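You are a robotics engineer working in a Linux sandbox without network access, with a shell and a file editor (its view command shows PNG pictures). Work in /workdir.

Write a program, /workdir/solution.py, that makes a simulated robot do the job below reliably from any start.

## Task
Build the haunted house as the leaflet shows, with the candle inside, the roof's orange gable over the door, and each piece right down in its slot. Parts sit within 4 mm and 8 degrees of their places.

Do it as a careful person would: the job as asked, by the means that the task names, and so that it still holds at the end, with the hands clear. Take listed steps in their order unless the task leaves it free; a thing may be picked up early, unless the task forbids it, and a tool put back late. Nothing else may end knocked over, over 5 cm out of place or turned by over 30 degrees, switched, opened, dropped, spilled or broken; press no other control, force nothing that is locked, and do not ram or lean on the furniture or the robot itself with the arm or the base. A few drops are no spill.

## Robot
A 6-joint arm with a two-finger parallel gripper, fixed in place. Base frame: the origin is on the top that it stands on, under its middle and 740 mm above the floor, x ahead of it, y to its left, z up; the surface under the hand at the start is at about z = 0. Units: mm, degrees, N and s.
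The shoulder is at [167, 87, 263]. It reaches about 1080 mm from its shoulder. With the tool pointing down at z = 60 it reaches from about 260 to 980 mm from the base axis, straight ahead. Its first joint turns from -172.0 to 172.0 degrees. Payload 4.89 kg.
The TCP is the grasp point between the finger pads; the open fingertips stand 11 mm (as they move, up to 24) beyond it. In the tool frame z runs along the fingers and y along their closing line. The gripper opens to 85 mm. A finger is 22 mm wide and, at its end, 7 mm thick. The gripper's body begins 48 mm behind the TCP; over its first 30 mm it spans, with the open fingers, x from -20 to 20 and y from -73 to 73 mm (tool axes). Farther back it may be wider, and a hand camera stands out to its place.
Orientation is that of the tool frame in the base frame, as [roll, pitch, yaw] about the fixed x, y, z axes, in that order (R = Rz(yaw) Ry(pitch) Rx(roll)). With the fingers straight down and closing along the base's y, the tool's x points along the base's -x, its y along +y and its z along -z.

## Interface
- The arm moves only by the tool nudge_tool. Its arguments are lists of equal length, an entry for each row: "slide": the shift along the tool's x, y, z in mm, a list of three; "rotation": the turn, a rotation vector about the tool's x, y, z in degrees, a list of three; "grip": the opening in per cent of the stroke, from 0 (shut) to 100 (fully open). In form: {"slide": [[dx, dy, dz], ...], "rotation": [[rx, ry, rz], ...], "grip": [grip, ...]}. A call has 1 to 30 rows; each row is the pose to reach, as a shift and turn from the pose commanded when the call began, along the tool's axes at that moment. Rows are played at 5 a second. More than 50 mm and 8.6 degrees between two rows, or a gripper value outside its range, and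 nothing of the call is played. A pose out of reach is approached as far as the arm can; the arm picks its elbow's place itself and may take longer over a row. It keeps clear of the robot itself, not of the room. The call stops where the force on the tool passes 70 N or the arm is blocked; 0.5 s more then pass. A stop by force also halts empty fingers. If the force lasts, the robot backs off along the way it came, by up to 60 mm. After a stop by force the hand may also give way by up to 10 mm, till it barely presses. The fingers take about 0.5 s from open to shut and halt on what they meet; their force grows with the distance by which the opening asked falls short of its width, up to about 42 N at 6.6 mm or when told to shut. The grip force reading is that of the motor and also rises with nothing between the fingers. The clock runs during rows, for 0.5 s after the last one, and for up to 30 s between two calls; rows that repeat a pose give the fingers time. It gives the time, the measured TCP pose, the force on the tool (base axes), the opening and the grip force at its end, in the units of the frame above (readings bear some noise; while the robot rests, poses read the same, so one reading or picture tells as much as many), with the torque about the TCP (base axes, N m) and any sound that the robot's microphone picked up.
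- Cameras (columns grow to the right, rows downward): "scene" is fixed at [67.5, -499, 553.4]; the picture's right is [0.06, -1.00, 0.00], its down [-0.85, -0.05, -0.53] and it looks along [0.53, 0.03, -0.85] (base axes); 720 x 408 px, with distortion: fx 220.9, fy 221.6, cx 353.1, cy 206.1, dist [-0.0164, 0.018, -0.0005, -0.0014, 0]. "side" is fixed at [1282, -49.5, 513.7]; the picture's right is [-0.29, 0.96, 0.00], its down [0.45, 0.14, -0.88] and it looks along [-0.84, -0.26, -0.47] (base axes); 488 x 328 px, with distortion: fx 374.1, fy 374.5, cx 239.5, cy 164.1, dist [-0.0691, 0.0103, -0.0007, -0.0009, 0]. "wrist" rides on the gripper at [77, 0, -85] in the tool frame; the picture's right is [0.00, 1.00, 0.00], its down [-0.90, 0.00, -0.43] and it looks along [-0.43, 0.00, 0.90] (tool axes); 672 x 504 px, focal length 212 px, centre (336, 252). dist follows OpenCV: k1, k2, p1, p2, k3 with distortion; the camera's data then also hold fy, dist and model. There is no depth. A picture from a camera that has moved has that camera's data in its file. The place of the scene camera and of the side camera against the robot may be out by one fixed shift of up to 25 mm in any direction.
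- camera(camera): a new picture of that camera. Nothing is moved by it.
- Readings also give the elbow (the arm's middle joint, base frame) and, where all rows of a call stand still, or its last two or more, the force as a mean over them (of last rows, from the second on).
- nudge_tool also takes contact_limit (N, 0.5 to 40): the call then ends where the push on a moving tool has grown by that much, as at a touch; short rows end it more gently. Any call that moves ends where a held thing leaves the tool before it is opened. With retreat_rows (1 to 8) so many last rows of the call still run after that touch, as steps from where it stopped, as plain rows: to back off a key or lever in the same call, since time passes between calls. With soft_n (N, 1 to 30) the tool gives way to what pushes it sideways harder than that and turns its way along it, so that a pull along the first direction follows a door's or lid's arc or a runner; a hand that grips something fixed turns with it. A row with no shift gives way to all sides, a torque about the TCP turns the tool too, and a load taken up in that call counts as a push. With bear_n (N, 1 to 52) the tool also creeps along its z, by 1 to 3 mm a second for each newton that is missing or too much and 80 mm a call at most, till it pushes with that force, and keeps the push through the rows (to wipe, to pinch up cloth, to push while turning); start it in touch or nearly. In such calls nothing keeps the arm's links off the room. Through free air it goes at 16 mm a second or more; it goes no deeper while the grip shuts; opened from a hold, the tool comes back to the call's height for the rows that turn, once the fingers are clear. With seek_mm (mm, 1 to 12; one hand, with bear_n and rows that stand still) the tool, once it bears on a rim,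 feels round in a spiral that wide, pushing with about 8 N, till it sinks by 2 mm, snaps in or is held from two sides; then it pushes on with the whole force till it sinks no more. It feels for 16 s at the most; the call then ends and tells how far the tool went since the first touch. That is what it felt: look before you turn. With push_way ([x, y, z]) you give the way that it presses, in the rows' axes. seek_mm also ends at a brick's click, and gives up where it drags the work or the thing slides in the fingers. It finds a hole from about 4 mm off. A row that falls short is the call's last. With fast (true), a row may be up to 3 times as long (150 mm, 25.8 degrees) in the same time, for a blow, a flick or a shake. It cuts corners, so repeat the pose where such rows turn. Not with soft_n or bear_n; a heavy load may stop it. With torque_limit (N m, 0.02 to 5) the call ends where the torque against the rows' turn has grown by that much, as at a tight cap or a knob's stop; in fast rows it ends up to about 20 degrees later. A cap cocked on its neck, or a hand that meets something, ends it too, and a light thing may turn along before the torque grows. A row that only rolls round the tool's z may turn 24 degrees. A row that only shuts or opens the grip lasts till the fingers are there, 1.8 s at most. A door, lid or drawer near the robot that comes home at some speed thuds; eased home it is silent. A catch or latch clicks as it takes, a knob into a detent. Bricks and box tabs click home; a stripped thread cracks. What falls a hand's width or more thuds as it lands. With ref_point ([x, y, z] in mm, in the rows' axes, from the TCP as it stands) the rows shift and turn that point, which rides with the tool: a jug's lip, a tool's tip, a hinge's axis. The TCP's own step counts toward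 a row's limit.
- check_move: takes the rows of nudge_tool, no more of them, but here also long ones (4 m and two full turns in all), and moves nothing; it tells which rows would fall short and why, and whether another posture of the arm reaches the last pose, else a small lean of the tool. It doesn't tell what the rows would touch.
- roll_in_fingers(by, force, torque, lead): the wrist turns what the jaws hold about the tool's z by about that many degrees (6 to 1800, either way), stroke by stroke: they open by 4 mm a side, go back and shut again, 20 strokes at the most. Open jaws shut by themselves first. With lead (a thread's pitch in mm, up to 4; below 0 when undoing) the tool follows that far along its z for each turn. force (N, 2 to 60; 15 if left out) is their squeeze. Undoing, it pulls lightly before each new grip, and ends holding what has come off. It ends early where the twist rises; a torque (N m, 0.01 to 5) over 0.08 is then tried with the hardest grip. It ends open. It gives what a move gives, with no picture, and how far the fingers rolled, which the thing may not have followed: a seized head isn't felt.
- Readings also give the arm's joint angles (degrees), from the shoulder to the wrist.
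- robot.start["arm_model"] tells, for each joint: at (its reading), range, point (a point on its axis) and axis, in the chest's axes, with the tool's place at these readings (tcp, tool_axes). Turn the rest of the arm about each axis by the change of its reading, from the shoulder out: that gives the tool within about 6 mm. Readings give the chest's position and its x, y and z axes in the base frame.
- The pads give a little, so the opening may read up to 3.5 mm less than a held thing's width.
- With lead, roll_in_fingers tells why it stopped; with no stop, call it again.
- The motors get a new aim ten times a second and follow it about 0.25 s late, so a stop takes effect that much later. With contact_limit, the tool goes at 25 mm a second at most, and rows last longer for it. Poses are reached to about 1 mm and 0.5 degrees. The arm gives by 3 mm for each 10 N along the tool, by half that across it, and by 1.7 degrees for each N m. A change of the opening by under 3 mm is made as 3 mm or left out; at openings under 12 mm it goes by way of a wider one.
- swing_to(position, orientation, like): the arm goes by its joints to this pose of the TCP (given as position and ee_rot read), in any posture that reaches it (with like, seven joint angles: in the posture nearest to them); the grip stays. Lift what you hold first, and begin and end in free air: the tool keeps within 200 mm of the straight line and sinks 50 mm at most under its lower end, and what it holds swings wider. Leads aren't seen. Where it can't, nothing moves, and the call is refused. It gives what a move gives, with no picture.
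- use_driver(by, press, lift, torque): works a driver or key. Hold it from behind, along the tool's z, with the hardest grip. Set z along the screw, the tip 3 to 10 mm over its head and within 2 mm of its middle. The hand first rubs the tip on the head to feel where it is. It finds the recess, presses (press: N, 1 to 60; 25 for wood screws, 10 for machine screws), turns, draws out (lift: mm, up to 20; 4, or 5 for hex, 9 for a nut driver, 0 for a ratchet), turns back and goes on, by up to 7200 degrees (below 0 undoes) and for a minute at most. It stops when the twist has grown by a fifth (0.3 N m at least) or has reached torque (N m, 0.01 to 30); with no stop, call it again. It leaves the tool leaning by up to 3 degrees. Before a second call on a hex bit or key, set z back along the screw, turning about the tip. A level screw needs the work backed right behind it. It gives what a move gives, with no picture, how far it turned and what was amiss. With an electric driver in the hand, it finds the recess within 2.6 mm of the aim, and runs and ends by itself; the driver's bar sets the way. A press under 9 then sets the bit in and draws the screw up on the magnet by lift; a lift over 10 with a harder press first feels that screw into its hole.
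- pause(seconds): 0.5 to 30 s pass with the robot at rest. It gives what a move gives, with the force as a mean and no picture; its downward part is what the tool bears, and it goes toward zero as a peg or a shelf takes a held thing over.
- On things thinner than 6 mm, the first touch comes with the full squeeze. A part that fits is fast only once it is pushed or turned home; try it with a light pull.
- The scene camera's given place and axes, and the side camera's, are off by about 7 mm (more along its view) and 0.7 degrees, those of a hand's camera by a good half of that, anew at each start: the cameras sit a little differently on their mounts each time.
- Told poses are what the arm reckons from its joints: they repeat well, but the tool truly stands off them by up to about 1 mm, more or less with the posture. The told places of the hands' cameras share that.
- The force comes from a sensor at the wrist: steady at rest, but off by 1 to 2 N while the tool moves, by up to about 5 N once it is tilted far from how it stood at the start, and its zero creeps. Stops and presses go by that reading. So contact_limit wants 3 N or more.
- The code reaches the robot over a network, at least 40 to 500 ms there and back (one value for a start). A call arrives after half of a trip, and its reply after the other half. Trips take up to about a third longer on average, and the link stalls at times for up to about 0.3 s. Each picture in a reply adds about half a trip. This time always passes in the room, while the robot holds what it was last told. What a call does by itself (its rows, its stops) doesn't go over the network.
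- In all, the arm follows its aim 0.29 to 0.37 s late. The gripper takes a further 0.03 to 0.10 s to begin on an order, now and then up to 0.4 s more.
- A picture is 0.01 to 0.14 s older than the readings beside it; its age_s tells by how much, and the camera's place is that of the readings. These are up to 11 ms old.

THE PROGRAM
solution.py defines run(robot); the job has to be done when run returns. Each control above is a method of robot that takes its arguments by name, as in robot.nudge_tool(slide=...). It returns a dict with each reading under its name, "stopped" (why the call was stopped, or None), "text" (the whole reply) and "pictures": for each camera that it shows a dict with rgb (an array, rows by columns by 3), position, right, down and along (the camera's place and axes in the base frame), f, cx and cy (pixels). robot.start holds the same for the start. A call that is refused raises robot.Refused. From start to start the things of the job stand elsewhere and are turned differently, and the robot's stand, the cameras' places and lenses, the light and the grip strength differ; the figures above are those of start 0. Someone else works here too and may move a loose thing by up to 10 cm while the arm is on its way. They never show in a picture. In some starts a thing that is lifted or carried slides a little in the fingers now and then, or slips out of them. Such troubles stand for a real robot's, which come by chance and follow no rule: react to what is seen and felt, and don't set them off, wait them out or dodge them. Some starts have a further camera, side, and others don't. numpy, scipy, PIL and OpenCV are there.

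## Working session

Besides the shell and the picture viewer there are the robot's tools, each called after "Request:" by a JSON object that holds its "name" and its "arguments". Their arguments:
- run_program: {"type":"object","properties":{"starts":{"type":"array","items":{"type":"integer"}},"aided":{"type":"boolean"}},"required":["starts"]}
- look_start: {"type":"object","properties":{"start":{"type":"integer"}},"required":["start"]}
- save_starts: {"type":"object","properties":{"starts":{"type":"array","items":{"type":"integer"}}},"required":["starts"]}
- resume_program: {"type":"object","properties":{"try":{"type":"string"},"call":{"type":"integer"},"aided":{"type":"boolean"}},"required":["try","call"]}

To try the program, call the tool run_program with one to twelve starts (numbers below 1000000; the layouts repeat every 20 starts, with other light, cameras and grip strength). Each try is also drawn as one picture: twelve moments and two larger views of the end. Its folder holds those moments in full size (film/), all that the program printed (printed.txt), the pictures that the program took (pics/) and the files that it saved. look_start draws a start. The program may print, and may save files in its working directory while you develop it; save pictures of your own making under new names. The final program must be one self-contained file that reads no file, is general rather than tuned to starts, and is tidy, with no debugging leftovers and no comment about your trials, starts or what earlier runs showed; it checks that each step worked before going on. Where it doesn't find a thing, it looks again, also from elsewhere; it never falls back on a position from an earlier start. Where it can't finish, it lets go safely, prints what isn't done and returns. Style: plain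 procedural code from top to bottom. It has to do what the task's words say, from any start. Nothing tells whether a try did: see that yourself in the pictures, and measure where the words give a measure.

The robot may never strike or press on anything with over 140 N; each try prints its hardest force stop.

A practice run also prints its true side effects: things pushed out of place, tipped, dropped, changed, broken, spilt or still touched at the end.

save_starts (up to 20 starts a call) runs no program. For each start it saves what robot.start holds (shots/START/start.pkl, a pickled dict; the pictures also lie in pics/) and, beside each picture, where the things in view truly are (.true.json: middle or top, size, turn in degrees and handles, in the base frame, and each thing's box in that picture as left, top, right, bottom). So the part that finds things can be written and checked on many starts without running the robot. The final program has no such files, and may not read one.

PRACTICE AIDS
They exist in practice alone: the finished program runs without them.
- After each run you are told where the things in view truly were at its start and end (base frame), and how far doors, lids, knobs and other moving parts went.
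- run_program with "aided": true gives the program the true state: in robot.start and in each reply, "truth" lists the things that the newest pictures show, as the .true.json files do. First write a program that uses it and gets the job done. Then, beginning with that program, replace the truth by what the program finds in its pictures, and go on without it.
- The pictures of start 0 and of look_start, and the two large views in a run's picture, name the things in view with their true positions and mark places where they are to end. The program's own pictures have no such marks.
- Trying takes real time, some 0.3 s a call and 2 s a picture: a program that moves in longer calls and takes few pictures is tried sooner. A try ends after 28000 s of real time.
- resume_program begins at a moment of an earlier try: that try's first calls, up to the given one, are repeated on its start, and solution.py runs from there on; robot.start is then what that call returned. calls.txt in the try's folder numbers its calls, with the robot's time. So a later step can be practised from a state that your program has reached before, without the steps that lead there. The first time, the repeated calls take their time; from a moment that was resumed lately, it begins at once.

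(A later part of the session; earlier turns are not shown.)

```bash
cd /workdir && cat src/a_geo.py src/b_kit.py
```

```text
"""Builds the haunted house kit in the order of its leaflet.

Every piece is found by matching a drawing of it to the wrist camera's pictures. A grip is
chosen that clears everything near by, the piece is lowered by feel, and its seat is checked
in a new picture. Lengths are in mm, angles in degrees, poses are 4 x 4 matrices.
"""
from contextlib import suppress
from functools import lru_cache
from itertools import product
from types import SimpleNamespace

import cv2
import numpy as np
from numpy.linalg import inv, norm
from scipy.optimize import least_squares
from scipy.spatial.transform import Rotation


# ---------------------------------------------------------------- poses

def shift(x=0.0, y=0.0, z=0.0):
    pose = np.eye(4)
    pose[:3, 3] = x, y, z
    return pose


def turn(x=0.0, y=0.0, z=0.0):
    """The pose that turns by this rotation vector."""
    pose = np.eye(4)
    pose[:3, :3] = Rotation.from_rotvec([x, y, z], degrees=True).as_matrix()
    return pose


def rotation_vector(pose):
    return Rotation.from_matrix(pose[:3, :3]).as_rotvec(degrees=True)


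def moved(pose, points):
    return points @ pose[:3, :3].T + pose[:3, 3]


def heading(pose):
    return np.degrees(np.arctan2(pose[1, 0], pose[0, 0]))


def apart(item, pose, other):
    """How far the item's middle moves, and how far it turns, from one pose to the other."""
    return norm(moved(pose, item.middle) - moved(other, item.middle)), norm(rotation_vector(inv(pose) @ other))


def slant(pose):
    """How far a pose's z axis is from the vertical."""
    return np.degrees(np.arccos(np.clip(pose[2, 2], -1, 1)))


# ---------------------------------------------------------------- shapes

def mirrored(*half):
    """A symmetric outline from the x, z pairs of its right half."""
    half = np.reshape(half, (-1, 2)).astype(float)
    return np.vstack([half, half[half[:, 0] > 0][::-1] * [-1, 1]])


def oblong(x, y, length, width):
    return np.array([x, y]) + np.array([[-1, -1], [1, -1], [1, 1], [-1, 1]]) * [length / 2, width / 2]


def oval(x, y, length, width, corners=24):
    angles = np.arange(corners) * 2 * np.pi / corners
    return np.column_stack([x + length / 2 * np.cos(angles), y + width / 2 * np.sin(angles)])


def edge_samples(start, end, normals, spacing, round_only=False):
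    """Points along an edge, each with its direction and the normals of the two faces beside it."""
    length = norm(end - start)
    count = max(1, round(length / spacing))
    return [[*(start + (end - start) * (i + 0.5) / count), *(end - start) / length,
             *normals[0], *normals[1], round_only] for i in range(count)]


def mark(outline, level, axis, side, spacing=3):
    """The edges of something drawn on, or cut into, a face."""
    corners = np.insert(outline, axis, level, axis=1)
    normal = np.eye(3)[axis] * side
    return [sample for start, end in zip(corners, np.roll(corners, -1, axis=0))
            for sample in edge_samples(start, end, (normal, normal), spacing)]


def prism(outline, low, high, axis=1, spacing=3):
    """An outline drawn out along one axis, with its edges and a map of the distance from it."""
    if cv2.contourArea(outline.astype(np.float32), oriented=True) < 0:
        outline = outline[::-1]
    along = np.roll(outline, -1, axis=0) - outline
    sides = np.insert(along[:, ::-1] * [1, -1] / norm(along, axis=1)[:, None], axis, 0, axis=1)
    ends = [np.insert(outline, axis, level, axis=1) for level in (low, high)]
    edges = []
    for i, side in enumerate(sides):
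        for corners, sign in zip(ends, (-1, 1)):
            edges += edge_samples(corners[i], corners[(i + 1) % len(sides)],
                                  (side, sign * np.eye(3)[axis]), spacing)
        edges += edge_samples(ends[0][i], ends[1][i], (side, sides[i - 1]), spacing,
                              side @ sides[i - 1] > 0.85)
    origin = outline.min(axis=0) - 30
    inside = np.zeros((2 * np.ptp(outline, axis=0) + 121).astype(int)[::-1], np.uint8)
    cv2.fillPoly(inside, [np.round((outline - origin) * 32).astype(np.int32)], 1, shift=4)
    distance = (cv2.distanceTransform(1 - inside, cv2.DIST_L2, 5)
                - cv2.distanceTransform(inside, cv2.DIST_L2, 5) + inside) / 2
    corners = np.vstack(ends)
    return SimpleNamespace(axis=axis, origin=origin, distance=distance, edges=edges,
                           corners=corners, low=corners.min(axis=0), high=corners.max(axis=0))


def block(x, y, length, width, low, high, spacing=3):
    return prism(oblong(x, y, length, width), low, high, 2, spacing)


def solid_distance(solid, points):
    """How far points lie outside a prism; below 0 inside it."""
    flat = (np.delete(points, solid.axis, axis=-1) - solid.origin) * 2
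    cell = np.clip(np.round(flat), 0, np.array(solid.distance.shape[::-1]) - 1).astype(int)
    across = solid.distance[cell[..., 1], cell[..., 0]] + np.maximum(norm(flat - cell, axis=-1) - 1, 0) / 2
    depth = points[..., solid.axis]
    beyond = np.maximum(solid.low[solid.axis] - depth, depth - solid.high[solid.axis])
    return np.hypot(np.maximum(across, 0), np.maximum(beyond, 0)) + np.minimum(np.maximum(across, beyond), 0)


def thing(name, solids, marks=(), unpainted=(), also_found=(), **more):
    """A rigid thing made of prisms; its pose stays None until it has been seen."""
    edges = np.array([e for solid in solids for e in solid.edges] + list(marks))
    corners = np.vstack([solid.corners for solid in solids])
    low, high = corners.min(axis=0), corners.max(axis=0)
    inner = np.random.default_rng(0).uniform(low, high, (1500, 3))
    for patch in unpainted:
        inner = inner[solid_distance(patch, inner) > 1]
    inner = inner[np.min([solid_distance(solid, inner) for solid in solids], axis=0) < -1.2][:40]
    return SimpleNamespace(name=name, solids=solids, edges=edges, corners=corners, inner=inner, pose=None,
                           surface=np.vstack([edges[:, :3], corners]), middle=(low + high) / 2,
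                           also_found=also_found, **more)


def placed(item, pose):
    """A copy of a thing at another pose."""
    return SimpleNamespace(**{**vars(item), "pose": pose})


def grounded(piece, attitude):
    """The piece in this attitude, resting on the table with its middle over the origin."""
    x, y, _ = moved(attitude, piece.middle)
    return shift(-x, -y, -moved(attitude, piece.corners)[:, 2].min()) @ attitude


def distance_to(item, points):
    local = moved(inv(item.pose), points)
    return np.min([solid_distance(solid, local) for solid in item.solids], axis=0)


def clearance(mover, items, enough=30.0):
    """The least gap between a thing and the others or the table, up to `enough`."""
    own = moved(mover.pose, mover.surface)
    least = min(enough, own[:, 2].min())
    for item in items:
        theirs = moved(item.pose, item.surface)
        for body, bounds, points in ((item, theirs, own), (mover, own, theirs)):
            near = ((points > bounds.min(axis=0) - enough) & (points < bounds.max(axis=0) + enough)).all(axis=1)
            if near.any():
                least = min(least, distance_to(body, points[near]).min())
    return least


def open_share(items, points, eye):
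    """How much of the way from the eye to each point these things leave open, from 0 to 1."""
    share = np.ones(len(points))
    for item in items:
        start, way = moved(inv(item.pose), eye), (points - eye) @ item.pose[:3, :3] + 1e-9
        for solid in item.solids:
            bounds = np.sort([(solid.low + 0.3 - start) / way, (solid.high - 0.3 - start) / way], axis=0)
            enter, leave = np.maximum(bounds[0].max(axis=1), 0), np.minimum(bounds[1].min(axis=1), share)
            near = np.flatnonzero(enter < leave)
            steps = np.linspace(enter[near], leave[near], 26)[1:-1]
            inside = solid_distance(solid, start + steps[..., None] * way[near]) < -0.3
            share[near] = np.where(inside, steps, share[near]).min(axis=0)
    return share


def hidden(items, points, eye):
    return open_share(items, points, eye) < 1


def fingertip(opening):
    """How far the fingertips stand beyond the TCP at this opening."""
    return np.sqrt(57.5 ** 2 - (opening / 2 - 5.7) ** 2) - 33


@lru_cache(maxsize=None)
def hand(opening):
    """The gripper with its camera and the wrist, in the tool's frame."""
    y, z = opening / 2, fingertip(opening)
    pad = np.array([[y, z], [y + 7.5, z], [y + 9, z - 38], [y, z - 38]])
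    links = np.array([[y + 1, z - 38], [y + 26, z - 39], [y + 32, z - 46], [66 + y / 7, -78],
                      [60 + y / 7, -92], [5, -92], [5, -72]])
    solids = [prism(pad * [side, 1], -11, 11, 0) for side in (-1, 1)]
    solids += [prism(links * [side, 1], -17, 17, 0, 6) for side in (-1, 1)]
    solids += [block(0, 0, 40, 60, -110, -50, 6), block(-42, 0, 22, 54, -128, -92, 6),
               block(80, 0, 32, 46, -124, -88, 6), block(50, 0, 30, 14, -140, -106, 6),
               prism(oval(0, 0, 78, 78), -200, -110, 2, 12),
               prism(oval(0, 0, 116, 116), -300, -200, 2, 20)]
    return thing("hand", solids)


@lru_cache(maxsize=None)
def jaws(opening):
    """The part of the hand that its own camera sees."""
    return thing("jaws", hand(opening).solids[:5])


# ---------------------------------------------------------------- the kit
# A piece's frame has z up and x along its face, with the origin in the middle of the edge it stands on.
# The plinth's and the board's frames have x to the right and y to the back, seen from the door.

THICK = 5.0
BOARD_TOP, HOLDER_TOP, PLINTH_TOP = 6.0, 18.0, 24.0
FLIP = turn(x=180)


def grips(width, frame, leans, bite, cost=0, yaws=(0, 180)):
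    """Ways to pinch along a frame's y axis, the fingertips reaching `bite` beyond its origin."""
    return [SimpleNamespace(width=width, cost=cost, sink=0, exact=True,
                            pose=frame @ turn(z=yaw) @ FLIP @ turn(y=lean) @ shift(z=bite - fingertip(width)))
            for lean in leans for yaw in yaws]


def by_faces(*points):
    """Grips on both faces of a flat piece, from all round; the first point is the preferred one."""
    return [grip for i, (x, z) in enumerate(points)
            for grip in grips(THICK, shift(x, 0, z), range(0, 360, 15 if i else 10), 14, 25 * bool(i))]


def by_edges(width, z, spin=0, cost=40):
    """Grips across a flat piece, from all round."""
    return grips(width, shift(z=z) @ turn(y=spin) @ turn(z=90), range(0, 360, 15), 11, cost)


def by_rim(sheet):
    """Grips on both faces all along a flat piece's rim, for when it has come to lie anyhow."""
    rim = [edge for edge in sheet.edges if edge[1] > 2][::6]
    return [grip for x, _, z, _, _, _, out, _, up, *_ in rim
            for leans, bite, cost in (((0, 30, -30, 60, -60), 14, 160), ((0,), 7, 260))
            for grip in grips(THICK, shift(x, 0, z) @ turn(y=np.degrees(np.arctan2(out, up))) @ shift(z=-bite / 2),
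                              leans, bite / 2, cost)]


def opposite_edges(sheet, pad):
    """Where pads this wide can pinch a flat piece's rim: frames with their widths and lengths of contact."""
    steps = np.arange(-90, 91)
    grid = np.array([[[x, 0, z] for z in steps] for x in steps])
    for spin in range(0, 180, 15):
        frame = shift(*(sheet.low + sheet.high) / 2) @ turn(y=spin)
        inside = solid_distance(sheet, moved(frame, grid)) < 0
        for middle in range(pad // 2, len(steps) - pad // 2, 5):
            band = inside[:, middle - pad // 2:middle + pad // 2 + 1]
            filled = np.flatnonzero(band.any(axis=1))
            gaps = np.diff(filled, prepend=-99, append=999) > 15
            for left, right in product(filled[gaps[:-1]], filled[gaps[1:]]):
                sides = band[left:left + 2].any(axis=0), band[right - 1:right + 1].any(axis=0)
                contact = (sides[0] & sides[1])[1:-1].sum()
                if 8 < right - left < 78 and contact > 1 and all(side.sum() > 6 or not side[::pad].any() for side in sides):
                    yield frame @ shift((left + right) / 2 - 90, 0, middle - 90) @ turn(z=90), right - left + 1, contact


def off_a_surface(sheet):
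    """Shallow grips across a flat piece, with the ends of the pads or, leaning, with a corner of each."""
    ways = []
    for pad, leans in ((22, (0,)), (10, (30, -30, 45, -45, 57, -57))):
        for frame, width, contact in opposite_edges(sheet, pad):
            square = abs(frame[:3, 1]).max() > 0.999 and contact > 5
            cost = 60 + 0.6 * norm(frame[:3, 3] - (sheet.low + sheet.high) / 2) + 8 * max(9 - contact, 0)
            for face, lean, yaw in product((90, -90), leans if square or pad == 22 or contact == 9 else (), (0, 180)):
                pose = (frame @ turn(y=face) @ shift(z=-THICK / 2) @ turn(z=yaw) @ FLIP @ turn(y=lean)
                        @ shift(11 * np.sign(lean), 0, -fingertip(width)))
                ways.append(SimpleNamespace(width=width, sink=4, cost=cost + 100 * (not square), exact=square, pose=pose))
    return ways


def flat(name, colour, outline, drawn, grips, stands=(), **more):
    """A piece cut from plywood and painted alike on both faces."""
    sheet = prism(outline, -THICK / 2, THICK / 2, spacing=2.5)
    marks = [e for side in (-1, 1) for shape in drawn for e in mark(shape, side * THICK / 2, 1, side)]
    return thing(name, [sheet], marks, [prism(shape, -9, 9) for shape in drawn], colour=colour, flat=True,
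                 alike=[np.eye(4), turn(z=180)], rests=[turn(x=90), turn(x=-90), *stands],
                 grips=grips + by_rim(sheet) + off_a_surface(sheet), **more)


def make_plinth():
    slots = [(-66, -13, 16.4), (-14, -13, 16.4), (-66, 63, 16.4), (-14, 63, 16.4), (79, 35, 18.4),
             (60, -34, 14.4), (100, -66, 22.4), (-88, -68, 30.4), (8, -68, 30.4)]
    drawn = [oblong(x, y, length, 5.4) for x, y, length in slots] + [oval(-40, 25, 38, 38)]
    drawn += [oval(x, y, 14, 12, 12) for x, y in ((-40.5, -26.4), (-37.5, -42.1), (-40.5, -57.8), (-37.5, -73.4))]
    return thing("plinth", [block(0, 0, 250, 170, BOARD_TOP, PLINTH_TOP, 5)],
                 [e for shape in drawn for e in mark(shape, PLINTH_TOP, 2, 1, 4)], colour=(74, 79, 63),
                 flat=False, rests=[np.eye(4)])


def make_board():
    """The board with the holders that the flat pieces are supplied in."""
    holders = [(-215, 135, 82), (-360, 135, 82), (-215, 50, 60), (-360, 50, 60), (-190, -30, 44), (-285, -30, 44),
               (-375, -30, 36), (205, -40, 23), (300, -40, 28), (375, 130, 32), (375, 40, 36)]
    solids = [block(x, y, length, 19, BOARD_TOP, HOLDER_TOP, 5) for x, y, length in holders]
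    solids += [block(-290, -95, 23, 23, BOARD_TOP, HOLDER_TOP, 5), block(0, 20, 860, 320, 0, BOARD_TOP, 10)]
    return thing("board", solids, colour=None)


def make_leaflet():
    """The room to leave for the leaflet on its easel behind the board, and for the wall behind that."""
    return thing("leaflet", [prism(np.array([[192.0, 0], [390, 0], [390, 270]]), -215, 265, 0, 12),
                             prism(oblong(440, 350, 100, 700), -800, 800, 0, 200)], colour=None)


def make_stand():
    """The robot's own stand, foot and mast, in the base frame."""
    solids = [block(7.5, -42.5, 285, 345, 74, 100, 10), prism(oval(0, 0, 230, 230), 0, 74, 2, 30),
              prism(oval(60, 0, 150, 150), 100, 200, 2, 30), prism(oval(-95, -175, 60, 60, 12), 100, 800, 2, 30)]
    return placed(thing("stand", solids, colour=(60, 60, 62)), np.eye(4))


def make_pieces(plinth):
    """The pieces in the leaflet's order. Each has a seat on its base, and holders that it fits, its own first."""
    gable = (0, 135.4, 37, 95, 39.5, 82, 40.3, 74, 40.3, 39, 45.7, 39, 45.7, 84.8, 56, 73.5, 56, 0,
             34, 0, 34, -8.4, 32, -11.4, 20, -11.4, 18, -8.4, 18, 0)
    gable_grips = by_faces((0, 97), (0, 62), (-28, 22), (28, 22)) + by_edges(76, 93) + by_edges(76, 99)
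    gable_holders = [shift(-215, 135, HOLDER_TOP), shift(-360, 135, HOLDER_TOP)]
    rails = [shift(-215, 50, BOARD_TOP), shift(-360, 50, BOARD_TOP)]
    candle = thing("candle", [prism(oval(0, 0, 36, 36), 0, 33.3, 2), prism(oval(0, 0, 6, 6, 12), 39, 48, 2)],
                   colour=(215, 200, 167), flat=False, alike=[turn(z=z) for z in range(0, 360, 90)],
                   rests=[np.eye(4)], also_found=[turn(y=90)], base=plinth, seat=shift(-40, 25, 12), holders=[],
                   grips=grips(36, shift(z=26), (0,), 8.5, 0, range(0, 360, 15))
                   + grips(36, shift(z=17), (-135, -90, -45, 45, 90, 135), 8, 20, range(0, 360, 15)))
    door_wall = flat("door wall", (74, 46, 90), mirrored(*gable, 12, 0, 12, 37, 0, 48),
                     [oval(0, 76, 24, 24), oblong(-26, 30, 14, 22), oblong(26, 30, 14, 22)],
                     base=plinth, seat=shift(-40, -13, PLINTH_TOP), holders=gable_holders, grips=gable_grips)
    window_wall = flat("window wall", (90, 85, 86), mirrored(*gable), [oblong(0, 45, 26, 38)],
                       base=plinth, seat=shift(-40, 63, PLINTH_TOP), holders=gable_holders[::-1], grips=gable_grips)
    side_walls = [flat(f"{side} wall", (69, 92, 40),
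                       mirrored(52, 78, 52, 0, 44, 0, 40.7, 6, 40.7, 39, 35.3, 39, 35.3, 6, 32, 0),
                       [oblong(-16, 39.5, 16, 26), oblong(16, 39.5, 16, 26)],
                       base=plinth, seat=shift(x, 25, PLINTH_TOP) @ turn(z=-90),
                       holders=[rail @ stood for rail in rails[::order]
                                for stood in (np.eye(4), shift(-39, 0, 52) @ turn(y=90), shift(39, 0, 52) @ turn(y=-90))],
                       stands=[np.eye(4), turn(y=90), turn(y=-90)],
                       grips=by_faces((0, 46), (-20, 50), (20, 50), (0, 28)) + by_edges(78, 39, 90))
                  for side, x, order in (("right", 3, 1), ("left", -83, -1))]
    panels = [shift(48 * side, y, 24) @ turn(y=48 * side) @ turn(x=90) for side in (-1, 1) for y in (-32, 0, 32)]
    roof = thing("roof", [prism(mirrored(9, 91.6, 9, 71, 73, 0, 66.5, 0, 0, 73.5), -58, 58, spacing=4)],
                 mark(oblong(0, 36, 9.4, 9.4), 91.6, 2, 1) + mark(oblong(0, -40, 9.4, 5.4), 91.6, 2, 1)
                 + [e for side in (-1, 1) for e in mark(mirrored(0, 73.5, 20, 51.5), 58 * side, 1, side)],
                 colour=(45, 42, 43), flat=False, alike=[np.eye(4)],
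                 rests=[np.eye(4), turn(x=90), turn(x=-90), turn(y=125), turn(y=-125)],
                 base=plinth, seat=shift(-40, 25, 84.3), holders=[],
                 grips=grips(18, shift(z=83) @ turn(z=90), range(-30, 31, 10), 9.5)
                 + [grip for y in (-35, 35) for grip in grips(18, shift(0, y, 83) @ turn(z=90), range(-90, 91, 15), 2, 40)]
                 + [grip for panel in panels for grip in grips(THICK, panel, range(0, 360, 15), 10, 40)])
    bat = flat("bat", (40, 33, 32),
               mirrored(0, 35, 2, 35, 4, 40, 6, 32, 8, 30, 19, 38, 35, 34, 33, 21, 26, 22, 20, 17, 13, 20, 6.5, 15,
                        6, 0, 4.5, 0, 4.5, -6, 3, -9), [oval(x, 26.5, 4.4, 4.4, 8) for x in (-2.6, 2.6)],
               base=roof, seat=shift(0, -40, 91.6), holders=[shift(205, -40, HOLDER_TOP)],
               grips=by_faces((0, 22), (-18, 27), (18, 27)) + by_edges(69, 28) + by_edges(12, 5))
    stripes = [e for side in (-1, 1) for z in (8, 17.5, 27) for e in mark(oblong(0, z, 19, 4.7), 10 * side, 0, side)]
    chimney = thing("chimney", [block(0, 0, 24.6, 24.6, 30.6, 35.5), block(0, 0, 20, 20, 0, 30.6),
                                block(0, 0, 9, 9, -10, 0)],
                    stripes, colour=(134, 66, 50), flat=False, alike=[np.eye(4), turn(z=180)],
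                    rests=[turn(y=85.5) @ turn(z=z) for z in range(0, 360, 90)], also_found=[np.eye(4), np.eye(4), FLIP],
                    base=roof, seat=shift(0, 36, 91.6), holders=[shift(-290, -95, HOLDER_TOP) @ turn(z=z) for z in (0, 90)],
                    grips=[grip for width, z, leans, bite, cost in (
                        (24.6, 26, (0, 15, -15), 14, 0), (24.6, 32, range(0, 360, 15), 3, 30),
                        (20, 15, (90, -90), 7, 30), (20, 12, range(60, 301, 15), 1, 60), (20, 15, (90, -90), -3, 160),
                        (9, -12, (90, -90), 4, 200))
                        for grip in grips(width, shift(z=z), leans, bite, cost, range(0, 360, 90))]
                    + grips(45.5, shift(z=12.75) @ turn(x=90), range(0, 360, 30), 5, 120))
    trunk = flat("trunk", (70, 48, 31),
                 mirrored(2.7, 37, 2.7, 68, 5, 73, 10, 72, 11, 65, 22, 66, 28, 86, 34, 84, 30, 64, 41, 62, 40, 55,
                          25, 56, 11, 50, 11, 16, 17, 0, 9, 0, 9, -8.4, 7, -11.4), [],
                 base=plinth, seat=shift(79, 35, PLINTH_TOP), holders=[shift(375, 130, HOLDER_TOP)],
                 grips=by_faces((0, 40), (0, 14), (-22, 61), (22, 61)) + by_edges(22, 32))
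    crown = flat("crown", (105, 78, 46),
                 mirrored(0, 124, 5, 120, 7.5, 82.5, 20, 85.5, 23.5, 105, 29, 104, 27.5, 86, 39, 84.5, 38, 78,
                          23, 78, 10, 66, 11, 0, 2.7, 0, 2.7, 37), [],
                 base=plinth, seat=shift(79, 35, PLINTH_TOP) @ turn(z=-90),
                 holders=[shift(375, 40, BOARD_TOP), *rails],
                 grips=by_faces((0, 100), (0, 72), (0, 45), (0, 18)) + by_edges(20.5, 52) + by_edges(21, 30))
    gravestone = flat("gravestone", (110, 105, 100),
                      mirrored(0, 42, 6, 40.8, 11.3, 37.3, 14.8, 32, 16, 26, 16, 0, 11, 0, 11, -8.4, 9, -11.4),
                      [mirrored(2, 34.5, 2, 28.5, 7.5, 28.5, 7.5, 24.5, 2, 24.5, 2, 11)],
                      base=plinth, seat=shift(100, -66, PLINTH_TOP), holders=[shift(-375, -30, HOLDER_TOP)],
                      grips=by_faces((0, 22), (0, 30), (0, 5)) + by_edges(32, 22) + by_edges(32, 12))
    ghost = flat("ghost", (150, 142, 125),
                 mirrored(0, 56, 5.4, 55, 10, 52, 13, 47.4, 14, 42, 14, 29, 21, 31, 20, 26, 14, 19, 17, 0,
                          7, 0, 7, -8.4, 5, -11.4), [oval(x, z, 5, 7, 8) for x, z in ((-5, 41), (5, 41), (0, 31))],
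                 base=plinth, seat=shift(60, -34, PLINTH_TOP), holders=[shift(300, -40, HOLDER_TOP), *trunk.holders],
                 grips=by_faces((-4, 40), (4, 40), (0, 28), (0, 10)) + by_edges(41, 28))
    fence_holders = [shift(-190, -30, HOLDER_TOP), shift(-285, -30, HOLDER_TOP)]
    fences = [flat(f"{side} fence", (150, 72, 35),
                   mirrored(0, 41, 4, 35, 4, 29, 9, 29, 9, 35, 13, 41, 17, 35, 17, 29, 22, 29, 22, 35, 26, 41,
                            30, 35, 30, 0, 15, 0, 15, -8.4, 13, -11.4),
                   [oblong(x, 15, 5, 15) for x in (-19.5, -6.5, 6.5, 19.5)],
                   base=plinth, seat=shift(x, -68, PLINTH_TOP), holders=fence_holders[::order],
                   grips=by_faces((0, 21), (-16, 21), (16, 21)) + by_edges(60, 22, cost=0))
              for side, x, order in (("right", 8, 1), ("left", -88, -1))]
    pieces = [candle, door_wall, window_wall, *side_walls, roof, bat, chimney, trunk, crown, gravestone, ghost, *fences]
    for piece in pieces:
        piece.rests, piece.also_found = ([grounded(piece, way) for way in ways] for ways in (piece.rests, piece.also_found))
    return pieces
```

```bash
cd /workdir && cat src/c_vision.py src/d_motion.py
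```

```text
# ---------------------------------------------------------------- pictures

SLIDING = np.array([30, 30, 0, 0, 0, 15])      # how far x, y, z and the turns about them may be out
ROCKING = np.array([30, 30, 10, 20, 20, 15])
NUDGED = np.array([3, 3, 0, 0, 0, 0])
DIRECTIONS = 8


def make_view(picture, mount, gripper):
    """A wrist picture with its camera's pose and its gradients."""
    told = camera_pose(picture)
    rgb = cv2.GaussianBlur(picture["rgb"].astype(np.float32), (0, 0), 0.6)
    across, down = (cv2.Sobel(rgb, -1, dx, 1 - dx, ksize=1) / 2 for dx in (1, 0))
    grain = np.percentile(np.sqrt((across ** 2 + down ** 2).sum(axis=2)), 25)
    return SimpleNamespace(told=told, pose=told @ mount, rgb=rgb, across=across, down=down, gripper=gripper,
                           weakest=max(3 * grain, 2.5), focal=picture["f"], maps=None,
                           centre=np.array([picture["cx"], picture["cy"]]), size=np.array(rgb.shape[1::-1]))


def project(view, points):
    local = moved(inv(view.pose), points)
    return view.centre + view.focal * local[..., :2] / np.maximum(local[..., 2:], 1)


def in_picture(view, pixels, margin=4):
    return ((pixels > margin) & (pixels < view.size - 1 - margin)).all(axis=-1)


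def sample(image, pixels):
    return cv2.remap(image, pixels.astype(np.float32), None, cv2.INTER_CUBIC, borderMode=cv2.BORDER_REPLICATE)


def facing(edges, eyes):
    """For each eye, the edges that it can see: the outline of a round part, else those of a face turned to it."""
    first, second = (eyes @ edges[:, i:i + 3].T - (edges[:, :3] * edges[:, i:i + 3]).sum(axis=1) for i in (6, 9))
    return np.where(edges[:, 12] > 0, first * second < 0, np.maximum(first, second) > 0.12 * norm(eyes, axis=1)[:, None])


def seen_edges(item, pose, view, others=()):
    """The item's visible edge points, their pixels, and the directions across the edges there."""
    eye = view.pose[:3, 3]
    edges = item.edges[facing(item.edges, moved(inv(pose), eye[None]))[0]]
    points = moved(pose, edges[:, :3])
    pixels = project(view, points)
    along = project(view, moved(pose, edges[:, :3] + edges[:, 3:6])) - pixels
    length = norm(along, axis=1)
    keep = in_picture(view, pixels) & (length > 0.15) & ~hidden([placed(item, pose), *others], points, eye)
    return edges[keep, :3], pixels[keep], along[keep][:, ::-1] * [1, -1] / length[keep, None]


def edges_in_view(item, views, others):
    return sum(len(seen_edges(item, item.pose, view, [view.gripper, *others])[0]) for view in views)


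def nearest_edges(view, pixels, normals, reach):
    """How many pixels along its normal each point is from an edge in the picture, and its strength."""
    steps = np.arange(-reach - 0.5, reach + 0.6, 0.5)
    line = pixels[:, None] + normals[:, None] * steps[:, None]
    across, down = sample(view.across, line), sample(view.down, line)
    u, v = normals[:, None, :1], normals[:, None, 1:]
    strength, aslant = norm(across * u + down * v, axis=2), norm(across * v - down * u, axis=2)
    before, here, after = strength[:, :-2], strength[:, 1:-1], strength[:, 2:]
    peaks = (here >= before) & (here > after) & (here > view.weakest) & (here > 1.3 * aslant[:, 1:-1])
    merit = peaks * np.sqrt(here) * np.exp(-(steps[1:-1] / reach) ** 2)
    best = np.arange(len(pixels)), merit.argmax(axis=1)
    bend = np.minimum(before[best] - 2 * here[best] + after[best], -1e-6)
    offsets = steps[1:-1][best[1]] + np.clip(0.25 * (before[best] - after[best]) / bend, -0.5, 0.5)
    return offsets, here[best] * peaks[best]


def edge_pairs(item, pose, view, others, reach):
    """Model points matched with edges in the picture: points, edge pixels, normals and weights."""
    points, pixels, normals = seen_edges(item, pose, view, [view.gripper, *others])
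    if len(points) == 0:
        return points, pixels, normals, np.zeros(0)
    offsets, strength = nearest_edges(view, pixels, normals, reach)
    return points, pixels + normals * offsets[:, None], normals, strength / (strength + view.weakest)


def misfit(view, pose, pairs):
    points, pixels, normals, weights = pairs
    return ((project(view, moved(pose, points)) - pixels) * normals).sum(axis=1) * weights


def agreement(item, pose, views, others):
    """The share of the item's visible edges that the pictures show just where they should be."""
    found = total = 0
    for view in views:
        points, pixels, normals, weights = edge_pairs(item, pose, view, others, 1.5)
        offsets = misfit(view, pose, (points, pixels, normals, 1))
        found += ((weights > 0) * np.exp(-(offsets / 0.9) ** 2)).sum()
        total += len(points)
    return found / max(total, 25)


def adjusted(pose, middle, change):
    """The pose after a shift, and a turn about the thing's middle."""
    frame = shift(*moved(pose, middle))
    return frame @ shift(*change[:3]) @ turn(*change[3:]) @ inv(frame) @ pose


def refine(item, pose, views, others, freedom, reaches=(3, 2, 1.5, 1.5)):
    """Pulls a pose onto the edges in the pictures; returns it with how well it agrees."""
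    spread = np.diag(freedom)[:, freedom > 0]
    for reach in reaches:
        pairs = [edge_pairs(item, pose, view, others, reach) for view in views]

        def errors(change):
            trial = adjusted(pose, item.middle, spread @ change)
            return np.concatenate([misfit(v, trial, p) for v, p in zip(views, pairs)] + [2 * change])

        change = least_squares(errors, np.zeros(spread.shape[1]), loss="soft_l1", f_scale=reach / 8, max_nfev=12).x
        pose = adjusted(pose, item.middle, spread @ change)
    return pose, agreement(item, pose, views, others)


def calibrate(plinth, views):
    """Finds the plinth's pose together with how the camera truly sits on its mount."""
    start, found = plinth.pose, np.zeros(9)

    def apply(values):
        mount = shift(*values[:3]) @ turn(*values[3:6])
        for view in views:
            view.pose = view.told @ mount
        plinth.pose = start @ shift(*values[6:8]) @ turn(z=values[8])
        return mount

    for reach in (12, 8, 5, 3, 2, 1.5, 1.5):
        pairs = [edge_pairs(plinth, plinth.pose, view, [], reach) for view in views]

        def errors(values):
            apply(values)
            return np.concatenate([misfit(v, plinth.pose, p) for v, p in zip(views, pairs)]
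                                  + [values[:3] / 20, values[3:6] / 2])

        found = least_squares(errors, found, loss="soft_l1", f_scale=reach / 8).x
        mount = apply(found)
    return mount, agreement(plinth, plinth.pose, views, [])


def likeness(rgb, colour):
    """How much each pixel looks like this paint, from 0 to 1, in brighter or dimmer light."""
    def tones(values):
        red, green, blue = np.moveaxis(np.log(np.maximum(values, 0) + 5), -1, 0)
        return red - blue, green - (red + blue) / 2, (red + green + blue) / 3

    (warm, green, light), (own_warm, own_green, own_light) = tones(rgb), tones(np.array(colour, np.float32))
    return np.exp(-((warm - own_warm) / (0.2 + 0.25 * abs(own_warm))) ** 2
                  - ((green - own_green) / (0.08 + 0.25 * abs(own_green))) ** 2 - ((light - own_light) / 0.8) ** 2)


def edge_maps(view):
    """For each of a few directions, how clearly an edge runs across it at or next to each pixel."""
    if view.maps is None:
        view.maps = np.zeros((DIRECTIONS, *view.rgb.shape[:2]), np.float32)
        for i in range(DIRECTIONS):
            u, v = float(np.cos(np.pi * i / DIRECTIONS)), float(np.sin(np.pi * i / DIRECTIONS))
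            excess = np.maximum(norm(view.across * u + view.down * v, axis=2)
                                - norm(view.across * v - view.down * u, axis=2) - view.weakest / 3, 0)
            view.maps[i] = cv2.dilate(excess / (excess + 1.5 * view.weakest), np.ones((2, 2)))
    return view.maps


def direction_layers(u, v):
    return np.round(np.arctan2(v, u) * (DIRECTIONS / np.pi)).astype(int) % DIRECTIONS


def nearest_pixels(view, x, y, z):
    """The rows and columns for points given in the camera's frame."""
    scale = np.float32(view.focal) / np.maximum(z, 1)
    return [np.clip(along * scale + np.float32(view.centre[i] + 0.5), 0, view.size[i] - 1).astype(int)
            for i, along in ((1, y), (0, x))]


def painted_share(item, pose, views, others):
    """How well the colour inside the item's outline suits it."""
    values = []
    for view in views:
        points = moved(pose, item.inner)
        pixels = project(view, points)
        free = in_picture(view, pixels) & ~hidden([view.gripper, *others], points, view.pose[:3, 3])
        values += list(likeness(sample(view.rgb, pixels[None])[0], item.colour)[free])
    return np.mean(values) if values else 0.0


def clues_for(item, view, others):
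    """Maps of a picture: how far the view is open, and the paint and edges that known things do not explain."""
    columns, rows = np.meshgrid(*(np.arange(1, size, 3) for size in view.size))
    rays = np.column_stack([(np.dstack([columns, rows]).reshape(-1, 2) - view.centre) / view.focal, np.ones(rows.size)])
    eye, ways = view.pose[:3, 3], rays @ view.pose[:3, :3].T
    to_table = eye[2] / np.maximum(-ways[:, 2], 0.2)
    ends = eye + ways * to_table[:, None]
    lookalikes = [other for other in others if other.name == "leaflet"
                  or other.colour and likeness(np.array(other.colour), item.colour) > 0.15]
    depth, taken = (cv2.resize(values.reshape(rows.shape).astype(np.float32), view.size, interpolation=cv2.INTER_NEAREST)
                    for values in (to_table * open_share([view.gripper, *others], ends, eye), hidden(lookalikes, ends, eye)))
    depth[[0, -1]] = depth[:, [0, -1]] = 0
    paint = likeness(view.rgb, item.colour) * (1 - 0.8 * cv2.dilate(taken, np.ones((3, 3))))
    known = np.zeros_like(edge_maps(view))
    for other in others:
        _, pixels, normals = seen_edges(other, other.pose, view, [rest for rest in others if rest is not other])
        for (pixel, (u, v)), veer in product(zip(pixels, normals), (-1, 0, 1)):
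            stroke = np.round(pixel + [[3 * v, -3 * u], [-3 * v, 3 * u]]).astype(int)
            cv2.line(known[(direction_layers(u, v) + veer) % DIRECTIONS], *stroke, 1, 3)
    return SimpleNamespace(view=view, depth=depth, sharp=edge_maps(view) * (1 - 0.5 * known), edges=None,
                           colour=cv2.blur(paint, (2, 2)) - 0.6 * cv2.blur(paint, (121, 121)) - 0.15)


def outstanding(layers, blur):
    """Blurred edge maps, less what is usual in their neighbourhood."""
    kernel = np.ones((2 * blur + 1, 2 * blur + 1))
    layers = [cv2.blur(cv2.dilate(layer, kernel) + layer, kernel.shape) / 2 for layer in layers]
    return np.array([layer - 0.8 * cv2.blur(layer, (19, 19)) - 0.04 for layer in layers])


def rough_scores(item, poses, clues):
    """A quick score by edges and colour for the item at each of many poses."""
    edges = item.edges[np.linspace(0, len(item.edges) - 1, 110).astype(int)].astype(np.float32)
    points = np.insert(np.vstack([edges[:, :3], item.inner[:24]]), 3, 1, axis=1).astype(np.float32).T
    count, scores = len(edges), np.zeros(len(poses))
    for batch, clue in product(np.array_split(np.arange(len(poses)), len(poses) // 500 + 1), clues):
        local = (inv(clue.view.pose) @ poses[batch])[:, :3].astype(np.float32)
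        x, y, z = (local[:, i] @ points for i in range(3))
        dx, dy, dz = (local[:, i, :3] @ edges[:, 3:6].T for i in range(3))
        eyes = -np.einsum("nij,ni->nj", local[:, :, :3], local[:, :, 3])
        turned_to = facing(edges, eyes)
        rows, columns = nearest_pixels(clue.view, x, y, z)
        visible = z < clue.depth[rows, columns] + 4
        layers = direction_layers(dy * z[:, :count] - dz * y[:, :count], dz * x[:, :count] - dx * z[:, :count])
        outline = clue.edges[layers, rows[:, :count], columns[:, :count]] * (visible[:, :count] & turned_to)
        colour = clue.colour[rows[:, count:], columns[:, count:]] * visible[:, count:]
        shown = 0.25 + 0.75 * abs(eyes[:, 1]) / norm(eyes, axis=1) if item.flat else 1
        scores[batch] += shown * (outline.sum(axis=1) / (turned_to.sum(axis=1) + 1) + 0.4 * colour.mean(axis=1))
    return scores / len(clues)


def floor_heights(items, points):
    """The height of the level surface under each point: the table's, the board's or the plinth's."""
    heights = np.zeros(len(points))
    for item in items:
        if top := {"board": BOARD_TOP, "plinth": PLINTH_TOP}.get(item.name):
            heights = np.maximum(heights, top * (distance_to(item, points * [1, 1, 0] + [0, 0, top - 1]) < 0))
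    return heights


def first_guesses(item, centre, reach, clues, others, tumbled, random):
    """Poses on spots that have the item's colour: at rest on a level floor or, if it has tumbled, anyhow."""
    spots = random.uniform([-reach, -reach, 0], [reach, reach, 200 if tumbled else 60], (1000000, 3)) + [*centre[:2], 0]
    weights, seen = np.exp(-spots[:, 2] / 60), False
    for clue in clues:
        local = moved(inv(clue.view.pose), spots).T
        pixels = tuple(nearest_pixels(clue.view, *local))
        visible = local[2] < clue.depth[pixels]
        promise = np.maximum(clue.colour + 0.15, 0) * cv2.blur(clue.sharp.max(axis=0), (11, 11))
        weights, seen = weights * np.where(visible, promise[pixels] + 0.01, 0.03) ** 1.5, seen | visible
    spots = random.choice(spots, 240000 if tumbled else 50000, p=weights * seen / (weights * seen).sum())
    poses = random.choice([*item.rests, *item.also_found], len(spots))
    poses[:, :3] = Rotation.from_euler("z", random.uniform(0, 7, (len(spots), 1))).as_matrix() @ poses[:, :3]
    poses[:, 2, 3] += floor_heights(others, spots)
    anyhow = random.random(len(spots)) < 0.7 * tumbled
    poses[anyhow, :3, :3] = Rotation.from_quat(random.normal(size=(anyhow.sum(), 4))).as_matrix()
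    offsets = spots - np.einsum("nij,nj->ni", poses[:, :3, :3], random.choice(item.inner, len(spots)))
    poses[:, :2, 3], poses[anyhow, 2, 3] = offsets[:, :2], offsets[anyhow, 2]
    return poses, anyhow


def search(item, centre, reach, views, others, tumbled=True):
    """Lets many guesses climb toward a good match; returns the best poses with their fits, best first."""
    random = np.random.default_rng(0)
    clues = [clues_for(item, view, others) for view in views]
    poses, anyhow = first_guesses(item, centre, reach, clues, others, tumbled, random)
    radius = norm(item.corners - item.middle, axis=1).max()
    for count, stride, blur in ((5000, 7, 3), (2000, 4, 2), (600, 2, 1), (120, 1, 0), (16, 0.7, 0)):
        for clue in clues:
            clue.edges = outstanding(clue.sharp, blur)
        scores = rough_scores(item, poses, clues)
        order = np.argsort(-scores)
        cells = np.round(np.hstack([poses[order, :3, 3], poses[order, :3, 2] * radius, anyhow[order, None] * 99]) / 12)
        best = order[np.sort(np.unique(cells, axis=0, return_index=True)[1])[:count]]
        poses, scores, anyhow = poses[best], scores[best], anyhow[best]
        for _ in range(25):
            steps = random.normal(size=(len(poses), 6)) * stride * random.uniform(0.2, 1, (len(poses), 1))
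            steps[~anyhow, 2:5] = 0
            trials = poses.copy()
            trials[:, :3, :3] = Rotation.from_rotvec(1.5 * steps[:, 3:] / radius).as_matrix() @ poses[:, :3, :3]
            trials[:, :3, 3] += steps[:, :3] + (poses - trials)[:, :3, :3] @ item.middle
            trial_scores = rough_scores(item, trials, clues)
            poses[trial_scores > scores] = trials[trial_scores > scores]
            scores = np.maximum(scores, trial_scores)
    results = [refine(item, pose, views, others, SLIDING if item.name == "plinth" else ROCKING) for pose in poses]
    scores = rough_scores(item, np.array([pose for pose, _ in results]), clues) * [fit ** 2 for _, fit in results]
    return [(results[i][1], results[i][0]) for i in np.argsort(-scores) if clearance(placed(item, results[i][0]), others, 5) > -7]


# ---------------------------------------------------------------- moving

class Setback(Exception):
    """A step did not work; it may be tried again after a new look."""


class NoWay(Setback):
    """The arm cannot get to where it was meant to go."""


def tool_pose(reply):
    pose = shift(*reply["position"])
    pose[:3, :3] = Rotation.from_euler("xyz", reply["ee_rot"], degrees=True).as_matrix()
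    return pose


def camera_pose(picture):
    pose = shift(*picture["position"])
    axes = np.column_stack([picture[key] for key in ("right", "down", "along")])
    pose[:3, :3] = Rotation.from_matrix(axes).as_matrix()
    return pose


def measure_arm(start):
    """The lengths of the arm's links."""
    model = start["arm_model"]
    points, axes = np.array(model["point"]), np.array(model["axis"])
    planar = points - np.outer(points @ axes[1], axes[1])
    wrist = points[5] + (points[6] - points[5]) @ axes[5] * axes[5]
    return SimpleNamespace(shoulder=points[0] + start["chest position"], offset=(wrist - points[0]) @ axes[1],
                           upper=norm(planar[3] - planar[1]), fore=norm(planar[4] - planar[3]),
                           link=norm(wrist - points[5]), hand=norm(wrist - model["tcp"]))


def posture(cell, pose):
    """With the tool at this pose: the first and last joint's angles, the arm's stretch and its wrist joints."""
    arm = cell.arm
    wrist = pose[:3, 3] - arm.hand * pose[:3, 2]
    x, y, _ = wrist - arm.shoulder
    first = np.arctan2(y, x) - np.arcsin(min(1, arm.offset / np.hypot(x, y)))
    across = np.array([-np.sin(first), np.cos(first), 0])
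    last = np.arctan2(across @ pose[:3, 0], across @ pose[:3, 1])
    knuckle = wrist - arm.link * (pose[:3, 1] * np.sin(last) - pose[:3, 0] * np.cos(last))
    joints = np.array([wrist, knuckle, knuckle - arm.offset * across])
    return SimpleNamespace(first=np.degrees(first), last=np.degrees(last), across=across, joints=joints,
                           stretch=norm(joints[2] - arm.shoulder) / (arm.upper + arm.fore))


def within_range(cell, pose):
    """A quick test of whether the arm can have the tool at this pose."""
    if slant(pose) < 108:
        return False
    joints = posture(cell, pose)
    return abs(joints.last) < 165 and 0.148 < joints.stretch < 0.99


def arm_room(cell, pose):
    """The gap round the wrist joints and the forearm."""
    arm, joints = cell.arm, posture(cell, pose)
    way = joints.joints[2] - arm.shoulder
    bend = np.arccos(np.clip((arm.upper ** 2 + way @ way - arm.fore ** 2) / (2 * arm.upper * norm(way)), -1, 1))
    elbow = arm.shoulder + moved(turn(*-np.degrees(bend) * joints.across), way) * arm.upper / norm(way)
    chain = [*joints.joints, elbow]
    points = np.vstack([np.linspace(start, end, 8) for start, end in zip(chain, chain[1:])])
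    return min(points[:, 2].min(), *(distance_to(item, points).min() for item in surroundings(cell)), 1000) - 62


def unwound(cell, pose):
    """A pose as position, lean and yaw, the yaw counted on so that the last joint stays in its range."""
    axis = np.cross([0, 0, -1], pose[:3, 2])
    lean = axis / max(norm(axis), 1e-9) * (180 - slant(pose))
    yaw = heading(turn(*-lean) @ pose)
    joints = posture(cell, pose)
    return np.array([*pose[:3, 3], *lean, yaw + 360 * round((180 + joints.first - joints.last - yaw) / 360)])


def path(cell, stops, step=45.0, swing=8.0, start=None):
    """Poses that lead through the stops in short steps."""
    poses, here = [], unwound(cell, cell.tool if start is None else start)
    for stop in stops:
        way = unwound(cell, stop) - here
        count = int(max(1, np.ceil(norm(way[:3]) / step), np.ceil((norm(way[3:6]) + abs(way[6])) / swing)))
        for point in here + np.outer(np.arange(1, count + 1) / count, way):
            poses.append(shift(*point[:3]) @ turn(*point[3:6]) @ turn(z=point[6]) @ FLIP)
        here = here + way
    return poses


def as_rows(cell, poses):
    """The rows for these poses; turns are counted on past half a circle."""
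    steps, turns = [inv(cell.tool) @ pose for pose in poses], [np.zeros(3)]
    for step in steps:
        short = rotation_vector(step)
        long = short * (1 - 360 / max(norm(short), 1e-9))
        turns.append(long if norm(short) > 10 and norm(long - turns[-1]) < norm(short - turns[-1]) else short)
    return dict(slide=[step[:3, 3].tolist() for step in steps], rotation=np.array(turns[1:]).tolist(),
                grip=[cell.opening / 85 * 100] * len(steps))


def reachable(cell, stops):
    """Asks the robot whether the arm can go through these poses."""
    poses = next(rows for size in (1, 2, 4) if len(rows := path(cell, stops, 120 * size, 35 * size)) <= 30)
    try:
        text = cell.robot.check_move(**as_rows(cell, poses))  #dev
        if "would fall short" in text: log("     short:", stops[-1][:3, 3].round(), str(text["would fall short"])[:200].replace("\n", " "))  #dev
        return "would fall short" not in text  #dev
        return "would fall short" not in cell.robot.check_move(**as_rows(cell, poses))
    except cell.robot.Refused:
        return False


def play(cell, poses, touch=None):
    """Moves through the poses; with `touch` only until the tool pushes that hard. Tells if it got there."""
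    options = {} if touch is None else {"contact_limit": touch}
    for first in range(0, len(poses), 30):
        rows = poses[first:first + 30]
        reply = cell.robot.nudge_tool(**as_rows(cell, rows), **options)
        cell.measured, cell.width = tool_pose(reply), reply["gripper_width"]
        cell.reply = reply  #dev
        miss = inv(rows[-1]) @ cell.measured
        # The arm rests a little off its aim, so the aim is only drawn part of the way to the reading.
        share = 0.4 if norm(miss[:3, 3]) < 1.2 and not reply["stopped"] else 1.0
        cell.tool = rows[-1] @ shift(*share * miss[:3, 3]) @ turn(*share * rotation_vector(miss))
        if reply["stopped"] and touch is None: log("   stopped", brief(reply), reply["stopped"])  #dev
        if "heard" in reply["text"]: log("   SOUND", [l for l in reply["text"].split("\n") if "heard" in l])  #dev
        if norm(miss[:3, 3]) > 5 and not reply["stopped"]: log("   MISS", show(miss), reply["text"][:300].replace("\n", " "))  #dev
        if cell.held is not None and cell.width < cell.opening + 2:
            piece, cell.held = cell.held, None
            piece.pose, piece.lost_at, piece.on = None, moved(cell.measured @ cell.hold, piece.middle), None
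            raise Setback(f"the {piece.name} slipped out of the fingers")
        if reply["stopped"] or norm(miss[:3, 3]) > 5:
            return False
    return True


def go(cell, stops, step=45.0):
    poses = path(cell, stops, step)
    if not play(cell, poses + poses[-1:]):
        raise Setback("the arm was stopped on its way")


def set_fingers(cell, opening):
    cell.opening = min(opening, 85)
    play(cell, [cell.tool])


def at_height(pose, height):
    return shift(z=height - pose[2, 3]) @ pose


def surroundings(cell, *left_out):
    return [item for item in cell.things
            if item.pose is not None and all(item is not other for other in (*left_out, cell.held))]


def room(cell, pose, opening, enough=30.0):
    """The gap that the arm, with what it holds, would have at this pose."""
    movers = [placed(hand(round(opening)), pose)]
    if cell.held is not None:
        movers.append(placed(cell.held, pose @ cell.hold))
    return min(arm_room(cell, pose) + 10, *(clearance(mover, surroundings(cell), enough) for mover in movers))


def route(cell, goal, opening):
    """The lowest way up, across and down to the goal that clears everything; None if there is none."""
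    lowest = max(cell.tool[2, 3], goal[2, 3])
    for margin, rising in ((22, True), (22, False), (8, True), (8, False)):
        refusals = 0
        for height in np.arange(lowest, max(lowest, 340) + 1, 15):
            stops = [at_height(cell.tool, height) if rising else cell.tool, at_height(goal, height), goal]
            across = path(cell, stops[1:2], 35, 15, stops[0])
            if refusals < 3 and all(room(cell, pose, opening, margin) >= margin for pose in stops[:1] + across[::-1]):
                if reachable(cell, stops):
                    return stops
                refusals += 1
    return None


def travel(cell, goal, opening=None):
    """Goes to the goal, by way of the middle of the table if the direct way is barred."""
    opening = cell.width if opening is None else min(opening, 85)
    stops = route(cell, goal, max(opening, cell.width))
    if stops is None:
        detour = route(cell, cell.rest, cell.width)
        if detour is not None:
            go(cell, detour)
            stops = route(cell, goal, max(opening, cell.width))
    if stops is None:
        raise NoWay("there is no clear way for the arm")
    if cell.held is None and abs(opening - cell.opening) > 1:
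        go(cell, stops[:1])
        cell.opening = opening
    go(cell, stops)
```

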